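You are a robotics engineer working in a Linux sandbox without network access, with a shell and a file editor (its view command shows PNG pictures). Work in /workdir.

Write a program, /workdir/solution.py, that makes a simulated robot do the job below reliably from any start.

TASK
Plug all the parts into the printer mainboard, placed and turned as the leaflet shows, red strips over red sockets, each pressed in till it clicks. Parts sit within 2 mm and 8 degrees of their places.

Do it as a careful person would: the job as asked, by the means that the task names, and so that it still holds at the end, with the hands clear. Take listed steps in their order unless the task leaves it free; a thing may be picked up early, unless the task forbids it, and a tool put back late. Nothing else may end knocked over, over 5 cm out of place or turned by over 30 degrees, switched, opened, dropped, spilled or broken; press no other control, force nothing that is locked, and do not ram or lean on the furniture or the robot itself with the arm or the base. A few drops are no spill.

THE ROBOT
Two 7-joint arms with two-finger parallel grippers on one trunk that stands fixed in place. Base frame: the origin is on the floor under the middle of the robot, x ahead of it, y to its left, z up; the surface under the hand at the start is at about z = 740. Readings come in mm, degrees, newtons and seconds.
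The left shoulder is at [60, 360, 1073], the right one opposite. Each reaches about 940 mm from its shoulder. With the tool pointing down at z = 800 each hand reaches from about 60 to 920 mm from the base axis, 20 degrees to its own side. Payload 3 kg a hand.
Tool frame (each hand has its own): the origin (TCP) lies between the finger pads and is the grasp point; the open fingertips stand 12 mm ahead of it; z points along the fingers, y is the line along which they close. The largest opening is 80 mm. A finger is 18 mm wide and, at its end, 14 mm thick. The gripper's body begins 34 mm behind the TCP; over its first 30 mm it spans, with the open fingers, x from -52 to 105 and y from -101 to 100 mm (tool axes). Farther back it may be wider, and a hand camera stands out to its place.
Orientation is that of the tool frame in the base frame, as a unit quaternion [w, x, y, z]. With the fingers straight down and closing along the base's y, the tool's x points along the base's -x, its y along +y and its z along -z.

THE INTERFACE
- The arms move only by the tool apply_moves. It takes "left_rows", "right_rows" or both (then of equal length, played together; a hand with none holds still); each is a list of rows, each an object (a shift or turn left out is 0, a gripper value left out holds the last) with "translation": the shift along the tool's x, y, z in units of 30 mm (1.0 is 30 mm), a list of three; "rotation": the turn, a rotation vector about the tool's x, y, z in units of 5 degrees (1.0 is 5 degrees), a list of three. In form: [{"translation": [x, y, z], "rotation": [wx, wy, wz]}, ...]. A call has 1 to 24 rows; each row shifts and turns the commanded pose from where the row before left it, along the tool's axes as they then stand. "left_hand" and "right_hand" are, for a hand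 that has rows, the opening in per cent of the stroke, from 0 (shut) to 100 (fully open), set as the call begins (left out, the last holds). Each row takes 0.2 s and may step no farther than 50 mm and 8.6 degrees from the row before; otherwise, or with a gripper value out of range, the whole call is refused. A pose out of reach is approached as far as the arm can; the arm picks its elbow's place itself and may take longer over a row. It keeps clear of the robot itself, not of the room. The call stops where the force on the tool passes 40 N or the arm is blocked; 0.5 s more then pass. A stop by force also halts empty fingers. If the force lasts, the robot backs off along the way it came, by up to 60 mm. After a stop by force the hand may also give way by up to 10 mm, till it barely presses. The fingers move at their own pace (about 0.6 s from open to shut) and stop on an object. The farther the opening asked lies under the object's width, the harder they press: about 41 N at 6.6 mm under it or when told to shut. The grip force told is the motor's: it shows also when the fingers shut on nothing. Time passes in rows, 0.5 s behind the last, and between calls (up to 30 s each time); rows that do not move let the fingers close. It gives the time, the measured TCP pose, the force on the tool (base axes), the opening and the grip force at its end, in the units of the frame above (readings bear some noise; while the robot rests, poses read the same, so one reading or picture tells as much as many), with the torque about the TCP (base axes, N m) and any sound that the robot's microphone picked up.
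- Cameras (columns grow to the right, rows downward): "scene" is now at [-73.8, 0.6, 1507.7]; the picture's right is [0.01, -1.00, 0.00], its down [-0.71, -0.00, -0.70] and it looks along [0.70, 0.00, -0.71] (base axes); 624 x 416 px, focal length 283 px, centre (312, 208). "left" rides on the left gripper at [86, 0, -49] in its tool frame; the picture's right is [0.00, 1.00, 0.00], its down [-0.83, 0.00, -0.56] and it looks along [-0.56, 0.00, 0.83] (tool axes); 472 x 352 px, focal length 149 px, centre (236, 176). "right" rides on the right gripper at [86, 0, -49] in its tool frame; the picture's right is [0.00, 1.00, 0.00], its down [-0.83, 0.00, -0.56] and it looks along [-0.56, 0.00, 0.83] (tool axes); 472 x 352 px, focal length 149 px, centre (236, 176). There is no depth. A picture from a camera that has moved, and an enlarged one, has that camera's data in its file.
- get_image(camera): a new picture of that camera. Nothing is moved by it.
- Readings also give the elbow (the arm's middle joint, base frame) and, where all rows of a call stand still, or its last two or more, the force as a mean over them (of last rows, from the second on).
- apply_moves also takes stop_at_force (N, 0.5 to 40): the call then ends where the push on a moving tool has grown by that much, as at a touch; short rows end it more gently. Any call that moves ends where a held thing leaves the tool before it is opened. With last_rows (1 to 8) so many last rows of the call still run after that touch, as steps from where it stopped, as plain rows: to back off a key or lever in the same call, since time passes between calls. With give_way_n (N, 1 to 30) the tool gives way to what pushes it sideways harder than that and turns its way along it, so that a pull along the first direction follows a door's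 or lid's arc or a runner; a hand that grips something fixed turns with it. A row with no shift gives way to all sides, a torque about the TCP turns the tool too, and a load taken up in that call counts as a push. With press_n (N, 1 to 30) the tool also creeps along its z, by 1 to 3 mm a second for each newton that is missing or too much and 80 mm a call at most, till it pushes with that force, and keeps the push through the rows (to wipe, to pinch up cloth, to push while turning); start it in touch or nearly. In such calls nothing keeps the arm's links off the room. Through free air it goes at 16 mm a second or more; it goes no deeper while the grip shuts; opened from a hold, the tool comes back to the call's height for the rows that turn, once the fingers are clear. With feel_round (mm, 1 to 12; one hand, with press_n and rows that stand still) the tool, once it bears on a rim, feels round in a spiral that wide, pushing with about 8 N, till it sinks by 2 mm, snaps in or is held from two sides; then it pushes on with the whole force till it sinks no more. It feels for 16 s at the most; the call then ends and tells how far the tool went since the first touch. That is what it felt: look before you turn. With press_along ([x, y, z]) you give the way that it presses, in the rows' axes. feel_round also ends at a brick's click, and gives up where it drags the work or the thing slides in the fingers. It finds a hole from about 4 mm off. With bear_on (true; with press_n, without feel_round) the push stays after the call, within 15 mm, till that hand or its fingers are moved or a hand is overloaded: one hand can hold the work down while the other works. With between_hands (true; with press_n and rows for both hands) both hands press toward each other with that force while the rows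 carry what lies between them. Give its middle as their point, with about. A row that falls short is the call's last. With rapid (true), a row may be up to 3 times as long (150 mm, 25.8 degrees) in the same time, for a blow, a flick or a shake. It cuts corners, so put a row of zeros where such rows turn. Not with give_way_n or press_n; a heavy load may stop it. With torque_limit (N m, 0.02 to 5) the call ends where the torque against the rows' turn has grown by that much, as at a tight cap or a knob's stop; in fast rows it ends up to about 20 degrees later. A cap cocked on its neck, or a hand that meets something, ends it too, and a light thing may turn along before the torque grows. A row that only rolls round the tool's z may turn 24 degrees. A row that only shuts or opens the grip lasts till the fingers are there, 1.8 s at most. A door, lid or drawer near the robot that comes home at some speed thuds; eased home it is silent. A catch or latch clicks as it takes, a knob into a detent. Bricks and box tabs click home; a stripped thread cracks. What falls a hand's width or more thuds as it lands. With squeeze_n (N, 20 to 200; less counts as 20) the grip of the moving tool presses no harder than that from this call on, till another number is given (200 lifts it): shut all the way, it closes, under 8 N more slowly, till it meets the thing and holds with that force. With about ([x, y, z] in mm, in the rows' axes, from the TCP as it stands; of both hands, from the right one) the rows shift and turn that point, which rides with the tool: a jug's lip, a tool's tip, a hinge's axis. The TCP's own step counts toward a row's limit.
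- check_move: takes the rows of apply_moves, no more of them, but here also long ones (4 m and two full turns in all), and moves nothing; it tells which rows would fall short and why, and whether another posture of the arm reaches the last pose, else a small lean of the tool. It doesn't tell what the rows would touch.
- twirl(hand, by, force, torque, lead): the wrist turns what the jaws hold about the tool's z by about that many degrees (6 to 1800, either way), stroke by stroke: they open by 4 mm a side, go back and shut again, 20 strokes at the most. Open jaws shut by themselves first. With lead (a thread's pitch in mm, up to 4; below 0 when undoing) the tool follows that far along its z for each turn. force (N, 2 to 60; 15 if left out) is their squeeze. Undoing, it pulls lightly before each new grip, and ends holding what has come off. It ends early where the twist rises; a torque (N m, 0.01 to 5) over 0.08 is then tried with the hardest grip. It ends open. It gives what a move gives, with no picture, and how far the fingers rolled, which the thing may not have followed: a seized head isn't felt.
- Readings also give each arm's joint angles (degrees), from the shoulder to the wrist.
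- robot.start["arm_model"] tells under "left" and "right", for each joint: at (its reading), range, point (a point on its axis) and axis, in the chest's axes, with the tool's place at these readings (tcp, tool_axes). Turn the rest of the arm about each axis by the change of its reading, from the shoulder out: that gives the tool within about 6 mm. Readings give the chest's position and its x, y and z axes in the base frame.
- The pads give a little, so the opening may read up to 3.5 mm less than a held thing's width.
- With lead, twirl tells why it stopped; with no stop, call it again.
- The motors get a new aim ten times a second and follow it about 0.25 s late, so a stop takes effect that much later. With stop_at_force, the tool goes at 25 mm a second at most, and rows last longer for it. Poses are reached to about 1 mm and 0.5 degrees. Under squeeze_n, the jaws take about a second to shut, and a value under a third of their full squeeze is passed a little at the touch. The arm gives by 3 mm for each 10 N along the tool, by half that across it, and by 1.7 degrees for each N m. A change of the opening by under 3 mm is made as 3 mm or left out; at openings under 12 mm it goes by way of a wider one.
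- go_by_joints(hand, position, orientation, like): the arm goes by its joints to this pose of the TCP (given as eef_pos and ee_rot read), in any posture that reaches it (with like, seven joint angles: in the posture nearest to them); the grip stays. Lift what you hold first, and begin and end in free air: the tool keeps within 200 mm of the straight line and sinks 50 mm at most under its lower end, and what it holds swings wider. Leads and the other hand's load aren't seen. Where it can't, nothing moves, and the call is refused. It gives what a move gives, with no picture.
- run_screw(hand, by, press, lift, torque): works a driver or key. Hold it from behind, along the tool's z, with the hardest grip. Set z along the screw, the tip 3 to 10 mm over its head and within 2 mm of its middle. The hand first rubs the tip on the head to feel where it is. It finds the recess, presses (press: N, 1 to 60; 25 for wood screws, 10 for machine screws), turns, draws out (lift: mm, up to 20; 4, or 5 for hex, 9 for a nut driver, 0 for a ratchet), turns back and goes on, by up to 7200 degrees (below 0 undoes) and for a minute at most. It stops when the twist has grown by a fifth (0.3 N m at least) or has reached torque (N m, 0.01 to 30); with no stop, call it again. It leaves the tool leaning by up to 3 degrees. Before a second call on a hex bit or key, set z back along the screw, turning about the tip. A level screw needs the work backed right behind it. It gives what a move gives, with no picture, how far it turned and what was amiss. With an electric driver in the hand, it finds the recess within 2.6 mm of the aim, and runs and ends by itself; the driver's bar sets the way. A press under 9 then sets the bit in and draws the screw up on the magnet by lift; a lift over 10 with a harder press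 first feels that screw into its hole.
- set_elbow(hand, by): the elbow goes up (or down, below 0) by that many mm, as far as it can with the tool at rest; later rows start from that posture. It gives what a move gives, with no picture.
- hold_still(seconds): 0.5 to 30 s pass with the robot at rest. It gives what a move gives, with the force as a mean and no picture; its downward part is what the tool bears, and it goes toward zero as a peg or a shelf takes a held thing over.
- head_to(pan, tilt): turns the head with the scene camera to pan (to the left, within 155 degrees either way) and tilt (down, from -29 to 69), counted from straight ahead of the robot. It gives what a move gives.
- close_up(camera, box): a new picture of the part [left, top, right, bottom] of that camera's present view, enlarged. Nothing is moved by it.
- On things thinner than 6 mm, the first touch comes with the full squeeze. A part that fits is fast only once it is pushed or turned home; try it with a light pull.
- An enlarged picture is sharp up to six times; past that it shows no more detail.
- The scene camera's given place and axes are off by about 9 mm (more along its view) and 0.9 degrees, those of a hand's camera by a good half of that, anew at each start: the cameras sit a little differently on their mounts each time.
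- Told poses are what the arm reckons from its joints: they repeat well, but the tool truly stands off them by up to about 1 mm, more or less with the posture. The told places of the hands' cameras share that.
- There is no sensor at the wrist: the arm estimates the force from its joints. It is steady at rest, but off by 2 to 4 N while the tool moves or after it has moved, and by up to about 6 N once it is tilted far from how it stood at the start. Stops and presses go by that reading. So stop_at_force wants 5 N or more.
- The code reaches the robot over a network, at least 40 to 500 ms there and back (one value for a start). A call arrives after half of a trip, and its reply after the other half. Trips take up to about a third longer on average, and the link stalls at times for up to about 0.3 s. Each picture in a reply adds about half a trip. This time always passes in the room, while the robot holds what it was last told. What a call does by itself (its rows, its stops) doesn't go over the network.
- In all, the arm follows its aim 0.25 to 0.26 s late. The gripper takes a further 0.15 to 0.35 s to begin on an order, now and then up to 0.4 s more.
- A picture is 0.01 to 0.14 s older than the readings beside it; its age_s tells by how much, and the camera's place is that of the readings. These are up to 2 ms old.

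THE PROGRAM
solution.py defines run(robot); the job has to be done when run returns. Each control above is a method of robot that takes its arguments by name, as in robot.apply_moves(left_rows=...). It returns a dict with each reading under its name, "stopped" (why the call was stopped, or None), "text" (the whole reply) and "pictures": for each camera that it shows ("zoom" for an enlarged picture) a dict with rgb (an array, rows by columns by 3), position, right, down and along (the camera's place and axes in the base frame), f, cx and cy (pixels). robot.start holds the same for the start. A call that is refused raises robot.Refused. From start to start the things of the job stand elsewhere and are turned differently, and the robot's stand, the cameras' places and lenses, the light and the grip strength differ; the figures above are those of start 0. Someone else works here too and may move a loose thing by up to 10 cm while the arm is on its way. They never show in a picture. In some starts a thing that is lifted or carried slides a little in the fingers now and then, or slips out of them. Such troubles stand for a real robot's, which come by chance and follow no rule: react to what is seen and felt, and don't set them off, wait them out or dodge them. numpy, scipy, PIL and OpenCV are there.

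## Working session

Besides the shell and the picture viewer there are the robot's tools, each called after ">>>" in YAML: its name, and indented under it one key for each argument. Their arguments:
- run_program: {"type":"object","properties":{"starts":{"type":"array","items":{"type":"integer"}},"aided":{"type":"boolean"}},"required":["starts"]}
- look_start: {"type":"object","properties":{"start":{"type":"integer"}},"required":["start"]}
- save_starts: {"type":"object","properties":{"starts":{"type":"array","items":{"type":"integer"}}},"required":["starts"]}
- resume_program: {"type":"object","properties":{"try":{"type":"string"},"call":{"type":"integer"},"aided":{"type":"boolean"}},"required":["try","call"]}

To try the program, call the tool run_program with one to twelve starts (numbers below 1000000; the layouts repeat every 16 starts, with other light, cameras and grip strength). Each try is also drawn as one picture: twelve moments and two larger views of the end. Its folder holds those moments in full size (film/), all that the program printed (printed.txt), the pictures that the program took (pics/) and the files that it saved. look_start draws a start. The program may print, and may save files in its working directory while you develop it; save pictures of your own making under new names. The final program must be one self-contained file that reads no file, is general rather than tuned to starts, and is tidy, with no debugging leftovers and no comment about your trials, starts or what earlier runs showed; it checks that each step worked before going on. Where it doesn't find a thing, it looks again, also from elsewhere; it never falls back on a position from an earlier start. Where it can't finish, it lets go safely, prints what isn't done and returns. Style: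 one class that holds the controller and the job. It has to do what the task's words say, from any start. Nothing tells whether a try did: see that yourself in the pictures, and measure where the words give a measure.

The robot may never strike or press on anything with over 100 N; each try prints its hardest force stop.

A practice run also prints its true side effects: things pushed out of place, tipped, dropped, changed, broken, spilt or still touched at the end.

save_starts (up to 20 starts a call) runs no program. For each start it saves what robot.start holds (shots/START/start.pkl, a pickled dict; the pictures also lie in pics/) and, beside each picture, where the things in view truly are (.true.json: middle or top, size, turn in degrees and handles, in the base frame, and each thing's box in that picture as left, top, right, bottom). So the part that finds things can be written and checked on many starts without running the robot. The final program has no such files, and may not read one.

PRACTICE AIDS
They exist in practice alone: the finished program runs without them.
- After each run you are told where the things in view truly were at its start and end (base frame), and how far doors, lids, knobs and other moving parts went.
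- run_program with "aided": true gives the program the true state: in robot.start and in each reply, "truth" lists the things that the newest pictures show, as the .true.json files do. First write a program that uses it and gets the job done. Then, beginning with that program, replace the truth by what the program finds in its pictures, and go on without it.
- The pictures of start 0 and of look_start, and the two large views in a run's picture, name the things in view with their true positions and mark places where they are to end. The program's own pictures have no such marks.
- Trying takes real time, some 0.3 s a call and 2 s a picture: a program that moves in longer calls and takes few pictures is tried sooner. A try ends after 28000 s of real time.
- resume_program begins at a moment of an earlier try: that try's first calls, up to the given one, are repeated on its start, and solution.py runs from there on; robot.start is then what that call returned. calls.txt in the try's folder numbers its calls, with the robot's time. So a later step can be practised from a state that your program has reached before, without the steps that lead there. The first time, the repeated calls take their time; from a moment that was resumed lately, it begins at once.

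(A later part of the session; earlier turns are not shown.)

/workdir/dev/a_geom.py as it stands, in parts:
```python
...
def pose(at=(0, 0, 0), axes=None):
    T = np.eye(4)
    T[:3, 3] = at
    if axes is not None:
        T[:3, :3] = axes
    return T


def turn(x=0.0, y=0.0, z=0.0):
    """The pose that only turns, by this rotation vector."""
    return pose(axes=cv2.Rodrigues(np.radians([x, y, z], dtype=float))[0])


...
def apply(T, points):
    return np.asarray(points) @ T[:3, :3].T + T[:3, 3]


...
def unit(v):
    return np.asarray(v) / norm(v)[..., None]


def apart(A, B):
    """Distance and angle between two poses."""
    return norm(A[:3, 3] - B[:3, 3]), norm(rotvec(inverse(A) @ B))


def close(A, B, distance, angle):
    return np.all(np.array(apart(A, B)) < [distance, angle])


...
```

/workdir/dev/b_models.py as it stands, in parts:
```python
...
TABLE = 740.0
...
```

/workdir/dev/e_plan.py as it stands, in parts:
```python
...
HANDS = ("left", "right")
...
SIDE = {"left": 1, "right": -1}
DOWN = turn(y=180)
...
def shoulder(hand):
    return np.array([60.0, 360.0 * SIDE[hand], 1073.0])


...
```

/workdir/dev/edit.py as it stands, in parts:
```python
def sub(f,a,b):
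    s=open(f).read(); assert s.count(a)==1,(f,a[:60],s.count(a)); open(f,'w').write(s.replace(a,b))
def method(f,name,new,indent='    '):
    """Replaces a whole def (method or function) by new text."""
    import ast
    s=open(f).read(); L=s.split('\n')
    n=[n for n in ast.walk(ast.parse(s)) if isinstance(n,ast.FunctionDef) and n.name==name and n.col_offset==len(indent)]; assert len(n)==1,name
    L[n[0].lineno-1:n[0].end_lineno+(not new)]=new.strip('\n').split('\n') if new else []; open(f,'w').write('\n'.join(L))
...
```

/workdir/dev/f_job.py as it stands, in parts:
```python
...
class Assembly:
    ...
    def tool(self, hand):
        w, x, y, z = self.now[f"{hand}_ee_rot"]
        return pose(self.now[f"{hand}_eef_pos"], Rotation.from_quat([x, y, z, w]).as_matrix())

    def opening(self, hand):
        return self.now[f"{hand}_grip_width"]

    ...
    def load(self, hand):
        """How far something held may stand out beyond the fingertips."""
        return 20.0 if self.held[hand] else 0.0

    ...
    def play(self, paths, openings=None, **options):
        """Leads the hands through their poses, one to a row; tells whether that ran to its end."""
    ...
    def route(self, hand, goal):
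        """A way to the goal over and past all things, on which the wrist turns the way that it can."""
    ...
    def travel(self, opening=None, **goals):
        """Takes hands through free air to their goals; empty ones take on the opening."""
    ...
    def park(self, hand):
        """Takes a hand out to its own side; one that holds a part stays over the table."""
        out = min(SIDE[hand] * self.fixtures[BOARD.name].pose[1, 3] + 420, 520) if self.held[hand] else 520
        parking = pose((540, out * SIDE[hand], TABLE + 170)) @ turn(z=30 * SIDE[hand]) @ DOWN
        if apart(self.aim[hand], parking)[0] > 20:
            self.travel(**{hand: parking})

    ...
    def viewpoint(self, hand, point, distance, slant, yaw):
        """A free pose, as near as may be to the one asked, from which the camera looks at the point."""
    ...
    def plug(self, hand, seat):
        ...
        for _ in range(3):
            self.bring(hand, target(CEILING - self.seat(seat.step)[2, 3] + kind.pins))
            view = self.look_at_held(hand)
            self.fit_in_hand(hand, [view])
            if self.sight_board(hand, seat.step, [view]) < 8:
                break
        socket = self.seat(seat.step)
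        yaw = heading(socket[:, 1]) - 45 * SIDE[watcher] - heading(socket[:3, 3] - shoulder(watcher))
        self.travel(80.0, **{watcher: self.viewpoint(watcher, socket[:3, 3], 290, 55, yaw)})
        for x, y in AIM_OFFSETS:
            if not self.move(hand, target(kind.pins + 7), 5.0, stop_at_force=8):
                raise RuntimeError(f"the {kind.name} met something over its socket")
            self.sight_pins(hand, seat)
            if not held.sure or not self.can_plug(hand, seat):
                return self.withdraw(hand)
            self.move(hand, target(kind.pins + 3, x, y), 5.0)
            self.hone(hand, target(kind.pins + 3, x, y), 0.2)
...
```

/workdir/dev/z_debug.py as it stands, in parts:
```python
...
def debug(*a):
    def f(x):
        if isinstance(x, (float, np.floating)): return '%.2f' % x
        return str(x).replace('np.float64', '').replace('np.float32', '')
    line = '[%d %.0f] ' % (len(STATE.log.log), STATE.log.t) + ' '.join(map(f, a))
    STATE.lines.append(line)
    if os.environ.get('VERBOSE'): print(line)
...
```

```bash
cd /workdir && cat dev/d_search.py dev/z_debug.py dev/edit.py dev/offline.py dev/brief.py dev/build.py
```

```text
from b_models import *
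from c_match import *
# ---------------------------------------------------------------- finding shapes by their colours

# Ranges of hue, saturation and value, and how much a match counts.
COLOURS = {
    "red": ((343, 372), (0.45, 2), (0.12, 2), 1.0),
    "orange": ((13, 35), (0.62, 2), (0.15, 2), 1.0),
    "yellow": ((39, 66), (0.63, 2), (0.20, 2), 1.0),
    "gold": ((28, 62), (0.56, 2), (0.15, 2), 0.3),
    "green": ((88, 150), (0.30, 2), (0.10, 2), 1.0),
    "board": ((95, 175), (0.25, 2), (0.08, 2), 1.0),
    "dark": ((110, 175), (0.35, 2), (0.05, 0.55), 1.0),
    "pale": ((85, 165), (0.15, 0.55), (0.30, 2), 1.0),
    "blue": ((190, 250), (0.36, 2), (0.08, 2), 1.0),
    "black": (None, (-1, 0.60), (-1, 0.30), 1.0),
    "grey": (None, (-1, 0.24), (0.25, 2), 0.7),
    "metal": (None, (-1, 0.28), (-1, 2), 0.7),
}
COLOUR_NAMES = list(COLOURS)


def sphere_points(count):
    z = 1 - (2 * np.arange(count) + 1) / count
    angle = np.arange(count) * np.pi * (3 - np.sqrt(5))
    return np.c_[np.sqrt(1 - z ** 2) * np.cos(angle), np.sqrt(1 - z ** 2) * np.sin(angle), z]


DIRECTIONS = sphere_points(200)


def colour_maps(view):
    """For each colour, how surely each pixel has it."""
    if "colours" not in view.cache:
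        smooth = cv2.GaussianBlur(view.rgb, (0, 0), 0.7) / 255
        hue, saturation, value = cv2.split(cv2.cvtColor(np.clip(smooth, 0, 1), cv2.COLOR_RGB2HSV))

        def within(x, span, soft):
            return np.clip(0.5 + np.minimum(x - span[0], span[1] - x) / soft, 0, 1)

        maps = []
        for hues, saturations, values, _ in COLOURS.values():
            sure = within(saturation, saturations, 0.12) * within(value, values, 0.1)
            if hues:
                sure *= within(wrap(hue - np.mean(hues)) + np.mean(hues), hues, 6)
            maps.append(sure)
        view.cache["colours"] = np.array(maps, np.float32)
    return view.cache["colours"]


def colour_map(view, colour):
    return colour_maps(view)[COLOUR_NAMES.index(colour)]


def evidence(view, blur, doubt):
    """For each colour, what it says for a pose that a pixel should have it; a common colour says little."""
    key = ("evidence", blur, doubt)
    if key not in view.cache:
        layers = []
        for sure, (*_, weight) in zip(colour_maps(view), COLOURS.values()):
            layer = weight * (sure * (1 - sure.mean()) - doubt * (1 - sure))
            layers.append(cv2.copyMakeBorder(cv2.GaussianBlur(layer, (0, 0), blur), 1, 1, 1, 1, cv2.BORDER_CONSTANT))
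        view.cache[key] = np.array(layers)
    return view.cache[key]


def surface(shape, count=700):
    """Points on the shape's skin with their colours, and the area each shows toward each direction."""
    if not hasattr(shape, "skin"):
        random = np.random.default_rng(0)
        triangles, faces = [], []
        for cloud, own in zip(shape.clouds, shape.ranges):
            hull = ConvexHull(cloud)
            triangles.append(cloud[hull.simplices])
            faces.append(own.start + np.argmax(hull.equations[:, :3] @ shape.planes[own, :3].T, 1))
        triangles, faces = np.vstack(triangles), np.concatenate(faces)
        areas = norm(np.cross(triangles[:, 1] - triangles[:, 0], triangles[:, 2] - triangles[:, 0])) / 2
        chosen = np.searchsorted(np.cumsum(areas), (np.arange(2 * count) + 0.5) / (2 * count) * areas.sum())
        points = np.einsum("nk,nkc->nc", random.dirichlet([1, 1, 1], len(chosen)), triangles[chosen])
        normals = shape.planes[faces[chosen], :3]
        shown = np.maximum(DIRECTIONS @ normals.T, 0) * areas.sum() / len(chosen)
        for own in shape.ranges:
            height = (points + 0.003 * normals) @ shape.planes[own, :3].T + shape.planes[own, 3]
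            rate = (DIRECTIONS @ shape.planes[own, :3].T)[:, None] + 1e-9
            reach = -height / rate
            shown *= np.where(rate < 0, reach, 0).max(2) >= np.where(rate > 0, reach, np.inf).min(2)
        keep = shown.mean(0) > 0.15 * shown.mean()
        colours = np.array([COLOUR_NAMES.index(name.split()[0]) for name in shape.colours[faces[chosen]]])
        shape.skin = Record(points=points[keep].astype(np.float32), colours=colours[keep],
                            shown=shown[:, keep].astype(np.float32), middle=points.mean(0))
    return shape.skin


def shown_areas(skin, poses, view):
    toward = view.camera[:3, 3] - poses[:, :3, :3] @ skin.middle - poses[:, :3, 3]
    return skin.shown[np.argmax(np.einsum("kij,ki->kj", poses[:, :3, :3], toward) @ DIRECTIONS.T, 1)]


def colour_scores(shape, poses, views, blur):
    """For each pose, the area in mm2 that has the expected colours less the area that has not."""
    skin = surface(shape)
    total = np.zeros(len(poses))
    for view in views:
        to_pixels = (view.lens @ (inverse(view.camera) @ poses)[:, :3]).astype(np.float32)
        distance = norm(apply(poses[0], skin.middle) - view.camera[:3, 3])
        layers = evidence(view, max(0.5 * round(2 * blur * view.lens[0, 0] / distance), 0.5), shape.doubt)
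        for chunk in np.array_split(np.arange(len(poses)), 1 + len(poses) // 400):
            q = to_pixels[chunk, :, :3] @ skin.points.T + to_pixels[chunk, :, 3:]
            depth = np.maximum(q[:, 2], 1)
            u = np.clip(q[:, 0] / depth + 1.5, 0, layers.shape[2] - 1).astype(int)
            v = np.clip(q[:, 1] / depth + 1.5, 0, layers.shape[1] - 1).astype(int)
            total[chunk] += (layers[skin.colours, v, u] * shown_areas(skin, poses[chunk], view)).sum(1)
    return total / len(views)


def climb(shape, T, views, spread, blur, rounds=8, tries=80):
    """A random search round the pose for the best colour score; spread is in base axes."""
    random = np.random.default_rng(0)
    middle, spread = surface(shape).middle, np.array(spread, float)
    for k in range(rounds):
        steps = random.normal(size=(tries, 6)) * spread * 0.78 ** k
        steps[0] = 0
        poses = np.tile(np.eye(4), (tries, 1, 1))
        poses[:, :3, :3] = Rotation.from_rotvec(steps[:, 3:], degrees=True).as_matrix() @ T[:3, :3]
        poses[:, :3, 3] = apply(T, middle) + steps[:, :3] - poses[:, :3, :3] @ middle
        step = steps[np.argsort(-colour_scores(shape, poses, views, blur))[:tries // 12]].mean(0)
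        axes = turn(*step[3:])[:3, :3] @ T[:3, :3]
        T = pose(apply(T, middle) + step[:3] - axes @ middle, axes)
    return T, colour_scores(shape, T[None], views, blur)[0]


def patches(mask, least):
    """The pixels of each connected patch, the largest first."""
    count, labels, stats, _ = cv2.connectedComponentsWithStats(mask.astype(np.uint8))
    found = []
    for k in np.argsort(-stats[1:, 4]) + 1:
        left, top, width, height, area = stats[k]
        if area >= least:
            found.append(np.argwhere(labels[top:top + height, left:left + width] == k)[:, ::-1] + [left, top])
    return found


def all_turns():
    turns = [Rotation.align_vectors([[0, 0, 1]], [up])[0] for up in sphere_points(130)]
    yaws = Rotation.from_euler("z", np.arange(0, 360, 18)[:, None], degrees=True)
    return np.vstack([(yaws * tilt).as_matrix() for tilt in turns])


TURNS = all_turns()


def search(kind, centre, views, keep):
    """Likely poses of a part whose main colour is seen round the centre: lying in each of its ways, or turned anyhow."""
    skin = surface(kind.shape)
    main = skin.colours == COLOUR_NAMES.index(kind.colour)
    lying = [np.array([(turn(z=yaw) @ rest)[:3, :3] for yaw in range(0, 360, 10)]) for rest in kind.rests]
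    found = []
    for turns, count, tilt in [(TURNS, keep, 9)] + [(turns, 2, 0) for turns in lying]:
        poses = np.tile(np.eye(4), (len(turns), 1, 1))
        poses[:, :3, :3], poses[:, :3, 3] = turns, centre
        areas = sum(shown_areas(skin, poses, view)[:, main] for view in views) + 1e-6
        poses[:, :3, 3] -= np.einsum("kij,kj->ki", turns, areas @ skin.points[main] / areas.sum(1, keepdims=True))
        scores = colour_scores(kind.shape, poses, views, 1.0)
        for _ in range(count):
            best = np.argmax(scores)
            scores[np.einsum("kij,ij->k", turns, turns[best]) > 1 + 2 * np.cos(np.radians(40))] = -np.inf
            found.append(climb(kind.shape, poses[best], views, [1.5] * 3 + [tilt, tilt, 9], 0.6, rounds=7, tries=60))
    return [T for T, _ in sorted(found, key=lambda entry: -entry[1])[:keep]]


def search_standing(fixture, views, middle, reach, yaws):
    """The poses on the table, within reach of the middle, where a fixture's colours agree best."""
    steps = np.arange(-reach, reach + 1, 20.0)
    spots = np.array([(middle[0] + x, middle[1] + y, TABLE) for x in steps[np.abs(steps) < 330] for y in steps])
    poses = np.array([turn(z=yaw) for yaw in yaws]).repeat(len(spots), 0)
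    poses[:, :3, 3] = np.tile(spots, (len(yaws), 1))
    scores = colour_scores(fixture.whole, poses, views, 8.0)
    found = []
    for _ in range(3):
        best = poses[np.argmax(scores)]
        scores[norm(poses[:, :3, 3] - best[:3, 3]) < 70] = -np.inf
        found.append(climb(fixture.whole, best, views, [8, 8, 0, 0, 0, 4], 2.0))
    return [T for T, _ in sorted(found, key=lambda entry: -entry[1])]


def fit_standing(fixture, T, views, scales, others=(), play=0.5):
    """Fits a fixture that stands level on the table, give or take the play in mm and degrees."""
    level = pose([*T[:2, 3], TABLE], turn(z=heading(T[:, 0]))[:3, :3])
    return fit(fixture.shape, T, views, scales, others, (level, [20, 20, 2 * play, play / 3, play / 3, 10]))


def rate(kind, T, views, scales, others, prior=None, floor=TABLE):
    """Fits a part, and rates the result by its edges and by its colours."""
    found = fit(kind.shape, T, views, scales, others, prior)
    found.kind, found.colours = kind, colour_scores(kind.shape, found.pose[None], views, 0.3)[0]
    sunk = max(floor - 1.5 - apply(found.pose, kind.shape.corners)[:, 2].min(), 0)
    found.merit = found.share * (found.length + 0.5 * max(found.colours, 0)) / (1 + sunk / 5)
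    return found


def best_of(fits):
    return max(fits, key=lambda found: found.merit)


def recognise(kind, guesses, views, others):
    """The best fit of a kind of part from these guesses, and from the poses that look much like the best."""
    rough = sorted((rate(kind, T, views, (4, 3, 2), others) for T in guesses), key=lambda found: -found.merit)
    rough = rough[:2] + [rate(kind, rough[0].pose @ twin, views, (4, 3, 2), others) for twin in kind.twins]
    rough.sort(key=lambda found: -found.merit)
    return best_of(rate(kind, found.pose, views, (2, 2, 1, 1), others) for found in rough[:3])


def fit_held(kind, guesses, views, others):
    """The best fit of a part that may have slid or swung between the fingers; all is in the tool's frame."""
    def tried(T, scales):
        found = rate(kind, T, views, scales, others, (T, [4, 0.5, 4, 1, 8, 1]), -np.inf)
        found.merit = found.share * found.length
        return found

    best = best_of(tried(T, scales) for T in guesses for scales in ((2, 2, 1, 1), (4, 3, 2, 2, 1, 1)))
    start, best.merit = best.pose, 1.05 * best.merit
    near = [(x, 0, 0) for x in (-2.5, 2.5)] + [(0, z, 0) for z in (-2.5, 2.5)] + [(0, 0, swing) for swing in (-10, 10)]
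    for slides in (near, itertools.product((-5, 0, 5), (-4, 0, 4, 8), (-40, -20, 0, 20, 40))):
        rough = [tried(shift(x, 0, z) @ turn(y=swing) @ start, (4, 3, 2)) for x, z, swing in slides]
        rough.sort(key=lambda found: -found.merit)
        best = best_of([best] + [tried(found.pose, (2, 2, 1, 1)) for found in rough[:2]])
        if best.share > 0.5:
            break
    return best


def colour_spots(view, colour, things):
    """Patches of a colour that none of the known things accounts for: their middles and sizes in mm2."""
    mask = cv2.morphologyEx((colour_map(view, colour) > 0.5).astype(np.uint8), cv2.MORPH_CLOSE, np.ones((3, 3)))
    pixels = np.argwhere(mask)[:, ::-1].astype(float)
    covered = np.zeros_like(mask)
    for thing in things:
        face = cast(thing.kind.whole, thing.pose, view, pixels)[0]
        names = np.array([name.split()[0].replace("board", "green") for name in thing.kind.whole.colours])
        own = (face >= 0) & ((names[face] == colour) | (thing.kind is LEAFLET))
        covered[tuple(pixels[own, ::-1].astype(int).T)] = 1
    per_mm = view.lens[0, 0] / norm(on_level(view, np.array(mask.shape[::-1]) / 2, TABLE) - view.camera[:3, 3])
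    covered = cv2.dilate(covered, np.ones((2 * int(2.5 * per_mm) + 1,) * 2, np.uint8))
    spots = []
    for patch in patches(mask > covered, 8):
        point = on_level(view, patch.mean(0), TABLE + 10)
        area = len(patch) * (apply(inverse(view.camera), point)[2] / view.lens[0, 0]) ** 2
        if 20 < area < 1500:
            spots.append(Record(colour=colour, point=point, area=area, ray=sight(view, patch.mean(0)), view=view))
    return spots


def crossing(spots):
    """The point nearest to the lines of sight to these spots, drawn lightly to the height of a lying part."""
    across = [np.eye(3) - np.outer(spot.ray, spot.ray) for spot in spots] + [np.diag([0, 0, 0.01])]
    through = [spot.view.camera[:3, 3] for spot in spots] + [spots[0].point]
    return np.linalg.solve(sum(across), sum(A @ point for A, point in zip(across, through)))
import pickle, time, traceback, os
np.set_printoptions(precision=2, suppress=True, linewidth=220)
class Log:
    def __init__(s, robot):
        s._r = robot; s.start = robot.start; s.Refused = robot.Refused; s.log = [('start', {}, robot.start)]; s.t = robot.start.get('time', 0)
    def __getattr__(s, n):
        def f(**k):
            o = getattr(s._r, n)(**k); s.log.append((n, k, o)); s.t = o.get('time', s.t); return o
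        return f
STATE = Record(log=None, lines=[], shots=[], job=None)
def debug(*a):
    def f(x):
        if isinstance(x, (float, np.floating)): return '%.2f' % x
        return str(x).replace('np.float64', '').replace('np.float32', '')
    line = '[%d %.0f] ' % (len(STATE.log.log), STATE.log.t) + ' '.join(map(f, a))
    STATE.lines.append(line)
    if os.environ.get('VERBOSE'): print(line)
def debug_reply(r):
    if r.get('stopped') or r.get('heard'): debug('REPLY', r.get('heard'), (r.get('stopped') or '')[:160])
def shot(name, shape, T, views, others=()):
    STATE.shots.append((name, len(STATE.log.log), shape, T, [Record(rgb=v.rgb.astype('u1'), lens=v.lens, camera=v.camera) for v in views], others))
def save_all():
    open('debug.txt', 'w').write('\n'.join(STATE.lines) + '\n')
    pickle.dump(STATE.log.log, open('log.pkl', 'wb'))
    j = STATE.job
    dump = lambda t: (t.kind.name, t.pose)
    pickle.dump(dict(mount=j.mount, fixtures=[dump(t) for t in j.fixtures.values()], loose=[dump(t) for t in j.loose],
                     seated=j.seated), open('state.pkl', 'wb'))
    tiles = []
    for name, n, shape, T, views, others in STATE.shots:
        for v in views:
            P = edge_samples(shape, T, v, 2.5, others).pixels
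            im = v.rgb[:, :, ::-1].copy()
            for u, w in P.round().astype(int): im[w, u] = (255, 0, 255)
            if len(P) and np.ptp(P, axis=0).max() > 260: im = cv2.resize(cv2.copyMakeBorder(im, 60, 60, 0, 0, 0), (260, 260), interpolation=cv2.INTER_AREA); im = cv2.copyMakeBorder(im, 0, 92, 0, 212, 0); P = np.array([[0, 0]])
            c = np.clip(((P.min(0) + P.max(0)) / 2 if len(P) else np.array([236, 176])).astype(int), 130, [342, 222])
            im = np.ascontiguousarray(im[c[1] - 130:c[1] + 130, c[0] - 130:c[0] + 130][::-1, ::-1])
            cv2.putText(im, '%d %s' % (n, name), (2, 12), 0, .45, (0, 0, 0), 3); cv2.putText(im, '%d %s' % (n, name), (2, 12), 0, .45, (255, 255, 255), 1)
            tiles.append(im)
    for k in range(0, len(tiles), 28):
        t = tiles[k:k + 28]; t += [np.zeros_like(t[0])] * (-len(t) % 7)
        cv2.imwrite('shots%d.png' % (k // 28), np.vstack([np.hstack(t[i:i + 7]) for i in range(0, len(t), 7)]))
def run(robot):
    STATE.log = Log(robot); STATE.job = Assembly(STATE.log)
    try:
        (experiment if 'experiment' in globals() else Assembly.run)(STATE.job)
    except BaseException:
        print(traceback.format_exc()[-700:]); STATE.lines.append(traceback.format_exc())
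    finally:
        save_all()
def sub(f,a,b):
    s=open(f).read(); assert s.count(a)==1,(f,a[:60],s.count(a)); open(f,'w').write(s.replace(a,b))
def method(f,name,new,indent='    '):
    """Replaces a whole def (method or function) by new text."""
    import ast
    s=open(f).read(); L=s.split('\n')
    n=[n for n in ast.walk(ast.parse(s)) if isinstance(n,ast.FunctionDef) and n.name==name and n.col_offset==len(indent)]; assert len(n)==1,name
    L[n[0].lineno-1:n[0].end_lineno+(not new)]=new.strip('\n').split('\n') if new else []; open(f,'w').write('\n'.join(L))
def func(f,name,new): method(f,name,new,'')
"""offline.job(RUN): an Assembly with the saved state of a run, for planning tests."""
import pickle
from f_job import *
import f_job
f_job.debug=lambda *a:None; f_job.shot=lambda *a:None
np.set_printoptions(precision=2,suppress=True,linewidth=200)
K={k.name:k for k in KINDS+[BOARD,LEAFLET,DRIVER_TRAY,FUSE_TRAY]}
def job(run):
    st=pickle.load(open(run+'/state.pkl','rb')); start=pickle.load(open(run+'/log.pkl','rb'))[0][2]
    j=Assembly(Record(start=start)); j.mount=st['mount']; j.seated=st['seated']
    j.fixtures={n:Record(kind=K[n],pose=T) for n,T in st['fixtures']}; j.loose=[Record(kind=K[n],pose=T) for n,T in st['loose']]
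    return j
"""brief.py RUN [from_call to_call]: condensed log"""
import sys,re
L=open(sys.argv[1].rstrip('/')+'/debug.txt').read().split('\n')
if len(sys.argv)>2:
    a,b=int(sys.argv[2]),int(sys.argv[3]); push=[]
    for l in L:
        m=re.match(r'\[(\d+) ',l)
        if m and a<=int(m[1])<=b:
            if '  push' in l: w=l.replace('[',' ').replace(']',' ').split(); push.append('%.1f:%.0f'%(float(w[3]),float(w[-1]))); continue
            if push: print('   push',' '.join(push)); push=[]
            print(re.sub(r' +',' ',l)[:170])
else:
    out=[]
    for l in L:
        m=re.match(r'\[(\d+) (\d+)\] (\S+) (.*)',l)
        if not m: continue
        n,t,k,r=m.groups()
        if k=='PICK': out.append('\n%s/%ss %s %s'%(n,t,r.split('[')[0].split()[0][:5],re.sub(r'\.\d+','',re.search(r'\[.*?\]',r)[0]).replace(' ',' ')+r.split(']')[1][:13]))
        elif k in('PASS','PUT','PLUG','PRESS'): out.append(k.lower())
        elif k=='pushed': out.append('(%s %s)'%(r[0],r.split()[1]))
        elif k=='SEATED': out.append('OK'+re.sub(r' +',' ',re.search(r'\[.*?\]',r)[0]))
        elif k=='SETBACK': out.append('\n   %s !! %s'%(n,r[:90]))
        elif k in('short','OFFSET'): out.append(k)
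        elif k=='REPLY' and 'stopped' in r and 'passed' in r: out.append('40N')
    print(re.sub(r' +',' ',' '.join(out)))
"""build.py [final | experiment.py]: concatenates the modules into solution.py (dev: with the logging wrapper)."""
import sys,re,ast
D='/workdir/dev/'; arg=sys.argv[1] if len(sys.argv)>1 else ''
parts=[re.sub(r'^from [a-f]_\w+ import \*\n','',open(D+n+'.py').read(),flags=re.M).strip('\n') for n in('a_geom','b_models','c_match','d_search','e_plan','f_job')]
src='\n\n\n'.join(parts)+'\n'
if arg=='final':
    lines=src.split('\n')
    for node in ast.walk(ast.parse(src)):
        if isinstance(node,ast.Expr) and isinstance(node.value,ast.Call) and getattr(node.value.func,'id','') in('debug','shot','debug_reply'):
            for k in range(node.lineno-1,node.end_lineno): lines[k]=None
    src='\n'.join(l for l in lines if l is not None)
else:
    src+='\n\n'+open(D+'z_debug.py').read()+('\n'+open(arg).read() if arg else '')
compile(src,'solution.py','exec'); open('/workdir/solution.py','w').write(src); print(len(src.split('\n')),'lines')
```

```bash
cd /workdir/dev && cat > elb.py <<'E'
import sys,pickle
from f_job import *
np.set_printoptions(precision=0,suppress=True,linewidth=200)
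for run in sys.argv[1:]:
    L=pickle.load(open(run+'/log.pkl','rb'))
    for hand in HANDS:
        out=[]
        for n,(name,k,o) in enumerate(L):
            if f'{hand}_elbow' not in o or n%25: continue
            w,x,y,z=o[f'{hand}_ee_rot']; T=pose(o[f'{hand}_eef_pos'],Rotation.from_quat([x,y,z,w]).as_matrix())
            fl=T[:3,3]-207*T[:3,2]-shoulder(hand); e=np.array(o[f'{hand}_elbow'])-shoulder(hand)
            side=np.cross([0,0,1],unit(fl*[1,1,0]))*SIDE[hand]
            out.append('%d'%(e@side))
        print(run,hand,' '.join(out))
E
python3 elb.py ../runs/012_start4[4-7] | cut -c1-330 | head -20
```

```text
../runs/012_start44 left -7 -3 -3 -3 -3 12 -16 -34 -79 -84 -133 -69 -159 -227 -227 -227 -172 -192 1 14 37 -92 -233 -145 -291 -204 -292 -295 -198 -201 -105 -209 -101 -155 -288
../runs/012_start44 right 2 47 32 39 39 232 31 195 52 52 213 256 64 154 141 140 75 74 74 71 73 72 76 72 78 14 -40 18 16 18 22 22 21 25 22
../runs/012_start45 left -5 8 9 9 10 12 -20 -51 0 -12 -12 64 65 -4 32 33 32 183 58 119 75 249 -214 -215 -209 -265 -172 -196 -186 -266 -269 -221 -224 -223 -275 -233 -225 -226
../runs/012_start45 right -4 60 65 53 35 35 246 65 191 134 92 31 31 133 80 80 94 11 45 -9 89 232 101 101 100 167 41 41 41 130 282 176 176 176 174 283 181 172
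../runs/012_start46 left -2 -4 -4 -4 7 -9 -25 -78 -76 -28 -28 -28 -20 -59 8 240 32 97 230 159 236 90 90 99 210 112 134 134 134 201
../runs/012_start46 right 3 53 59 19 189 26 260 56 56 -11 50 50 196 36 36 101 66 6 6 -3 13 16 18 -6 -64 -64 -81 -79 -21 -41
../runs/012_start47 left 0 -5 -5 -5 2 -12 -79 -130 -125 -86 -90 -90 -54 -53 -56 -82 -99 -26 -8 31 -3 49 3 65 -46 21 116 226 72 187 -202 -235 -287 -293 -291
../runs/012_start47 right -3 64 63 22 32 35 44 132 44 105 109 80 10 10 10 216 56 56 89 8 59 10 68 5 6 7 0 37 36 -13 -13 1 0 -3 -21
```

```bash
cd /workdir && cat > dev/exp_elbow.py <<'E'
def experiment(self):
    def say(t):
        print(t, round(self.now['time'],1), np.array(self.now['left_elbow']), np.array(self.now['left_eef_pos']), np.array(self.now['left_joint angles']).round(), self.now['stopped'])
    self.fixtures={}
    self.travel(80.0, left=pose((600,200,TABLE+120))@DOWN); say('there')
    for by in (-250,400,400,-120,60,400):
        try:
            self.now=self.robot.set_elbow(hand='left',by=by); say(by)
            if by==-250: print(self.now['text'][:300])
        except self.robot.Refused as e: print(by,'refused',str(e)[:200])
    self.play({'left':[self.aim['left']]*2}); say('still')
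    self.now=self.robot.set_elbow(hand='left',by=-250); say('down')
    self.travel(80.0, left=pose((540,480,TABLE+170))@turn(z=30)@DOWN); say('parked')
    self.now=self.robot.set_elbow(hand='left',by=400); say('up'); print(self.now['text'][:300])
    self.travel(80.0, left=pose((600,200,TABLE+120))@DOWN); say('there')
E
python3 dev/build.py dev/exp_elbow.py
```

```text
1821 lines
```

>>> run_program:
  starts: [44]

```text
start 44: the program ran to its end; ended at 24 s after 12 calls; force stops 0; side effects: none; picture: runs/014_start44/film.png
truly, at the start (base frame, mm): printer mainboard middle [619.0, 164.0, 752.0], turned -91.0 degrees; stepper driver middle [873.0, -82.0, 747.0], turned 163.0 degrees; stepper driver middle [713.0, -90.0, 757.0], turned 90.0 degrees; stepper driver middle [490.0, 10.0, 747.0], turned -151.0 degrees; stepper driver middle [823.0, -151.0, 747.0], turned 73.0 degrees; stepper driver middle [637.0, -90.0, 757.0], turned -90.0 degrees; wireless module middle [560.0, -64.0, 747.0], turned -148.0 degrees; heater relay middle [522.0, 485.0, 748.0], turned -142.0 degrees; memory card middle [635.0, 328.0, 760.0], turned -90.0 degrees; terminal block middle [538.0, 376.0, 746.0], turned 65.0 degrees; terminal block middle [565.0, 499.0, 746.0], turned -89.0 degrees; blade fuse middle [677.0, 421.0, 756.0], turned -90.0 degrees; blade fuse middle [748.0, 296.0, 751.0], turned -136.0 degrees; driver tray middle [675.0, -90.0, 746.0], turned -90.0 degrees; fuse tray middle [675.0, 390.0, 748.0], turned -90.0 degrees
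truly, at the end (base frame, mm): printer mainboard middle [619.0, 164.0, 752.0], turned -91.0 degrees; stepper driver middle [873.0, -82.0, 747.0], turned 163.0 degrees; stepper driver middle [713.0, -90.0, 757.0], turned 90.0 degrees; stepper driver middle [490.0, 10.0, 747.0], turned -151.0 degrees; stepper driver middle [823.0, -151.0, 747.0], turned 73.0 degrees; stepper driver middle [637.0, -90.0, 757.0], turned -90.0 degrees; wireless module middle [560.0, -64.0, 747.0], turned -148.0 degrees; heater relay middle [522.0, 485.0, 748.0], turned -142.0 degrees; memory card middle [635.0, 328.0, 760.0], turned -90.0 degrees; terminal block middle [538.0, 376.0, 746.0], turned 65.0 degrees; terminal block middle [565.0, 499.0, 746.0], turned -89.0 degrees; blade fuse middle [748.0, 296.0, 751.0], turned -136.0 degrees; fuse tray middle [675.0, 390.0, 748.0], turned -90.0 degrees; leaflet middle [910.0, 169.0, 873.0], turned -99.0 degrees; driver tray middle [675.0, -90.0, 746.0], turned -90.0 degrees
there 2.5 [ 250.2  329.9 1337. ] [600.  199.2 860.1] [  4.  22.  13. 124.  -8.  35.  22.] None
-250 5.2 [ 303.9  576.1 1093. ] [600.8 200.4 860.4] [-56.  86.  87. 118. -87.  86.  62.] None
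time: 5.2
left_eef_pos: [600.8, 200.4, 860.4]
left_ee_rot: [-0.001, -0.001, 1.0, -0.001]
left_wrist_force: [0.1, -0.1, 0.1]
left_wrist_torque: [0.1, -0.05, 0.19]
left_grip_width: 80.1
left_grasp_force: 0.1
left_joint angles: [-56.1, 85.7, 87.3, 117.9, -87.4, 85.6, 61.7]
left_elbow: [303.9, 576.1, 10
400 7.5 [ 261.8  373.  1330. ] [599.9 199.2 860.8] [-16.  25.  32. 124. -22.  37.  32.] None
400 8.6 [ 254.   342.9 1334.9] [600.3 199.4 860.3] [ -3.  22.  19. 124. -12.  35.  25.] None
-120 10.7 [ 297.9  533.9 1214.1] [600.3 199.2 860.3] [-52.  59.  74. 119. -68.  63.  58.] None
60 11.8 [ 289.1  489.9 1265.8] [600.4 199.  860.5] [-46.  46.  65. 120. -56.  52.  52.] None
400 13.5 [ 258.   356.8 1333. ] [600.6 199.2 860.6] [ -9.  24.  26. 124. -17.  36.  28.] None
still 14.4 [ 258.   356.8 1333. ] [600.4 199.1 860.4] [ -9.  24.  26. 124. -17.  36.  28.] None
down 16.9 [ 304.   576.1 1094.9] [600.3 200.1 860.8] [-56.  85.  87. 118. -87.  85.  62.] None
parked 19.4 [ 103.9  677.1 1136. ] [540.3 479.8 909.7] [-97.  79.  93. 131. -80.  85.  64.] None
up 21.7 [ 155.1  451.9 1371.9] [540.6 479.8 909.7] [-78.  13.  63. 138. -20.  38.  30.] None
time: 21.7
left_eef_pos: [540.6, 479.8, 909.7]
left_ee_rot: [0.001, -0.257, 0.966, -0.001]
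left_wrist_force: [0.3, -0.9, -0.2]
left_wrist_torque: [0.17, 0.04, 0.11]
left_grip_width: 80.1
left_grasp_force: 0.0
left_joint angles: [-77.9, 13.4, 62.8, 137.5, -19.5, 37.8, 29.6]
left_elbow: [155.1, 451.9,
there 24.0 [ 278.   435.  1304.1] [599.8 199.5 858.4] [-36.  35.  52. 122. -41.  43.  44.] None
```

```bash
cd /workdir/dev && python3 - <<'E'
from edit import *
f='f_job.py'
method(f,'travel','''
    def raise_elbow(self, hand):
        """Takes an elbow that has swung to the side back up, where the arm has most room."""
        flange = apply(self.tool(hand), (0, 0, -207)) - shoulder(hand)
        outward = SIDE[hand] * unit(np.cross([0, 0, 1], flange))
        if not -60 < (self.now[f"{hand}_elbow"] - shoulder(hand)) @ outward < 110:
            self.now = self.robot.set_elbow(hand=hand, by=400)
            debug("elbow", hand, (self.now[f"{hand}_elbow"] - shoulder(hand)) @ outward, self.now["stopped"])

    def travel(self, opening=None, tolerance=4.0, **goals):
        """Takes hands through free air to their goals; empty ones take on the opening."""
        for _ in range(3):
            self.aim.update({hand: self.tool(hand) for hand in goals})
            openings = {hand: opening for hand in goals if opening and not self.held[hand]}
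            if not self.play({hand: self.route(hand, goal) for hand, goal in goals.items()}, openings):
                raise RuntimeError(f"a move was stopped: {self.now['stopped']}")
            if any(apart(self.tool(hand), goal)[0] > 4 for hand, goal in goals.items()):
                self.play({hand: [goal] * 2 for hand, goal in goals.items()})
            for hand in goals:
                self.raise_elbow(hand)
            goals = {hand: goal for hand, goal in goals.items() if not close(self.tool(hand), goal, 4, 2)}
            if not goals:
                return
            debug("short", [(hand, apart(self.tool(hand), goal), self.now[f"{hand}_joint angles"]) for hand, goal in goals.items()])
        self.aim.update({hand: self.tool(hand) for hand in goals})
        if not all(close(self.tool(hand), goal, tolerance, tolerance / 2) for hand, goal in goals.items()):
            raise RuntimeError("an arm can't reach its goal")
''')
sub(f,"self.travel(80.0, **{watcher: self.viewpoint(watcher, socket[:3, 3], 290, 55, yaw)})","self.travel(80.0, 120.0, **{watcher: self.viewpoint(watcher, socket[:3, 3], 290, 55, yaw)})")
sub(f,"            self.travel(**{hand: parking})","            self.travel(tolerance=80.0, **{hand: parking})")
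E
cd ..
python3 dev/build.py
```

```text
1816 lines
```

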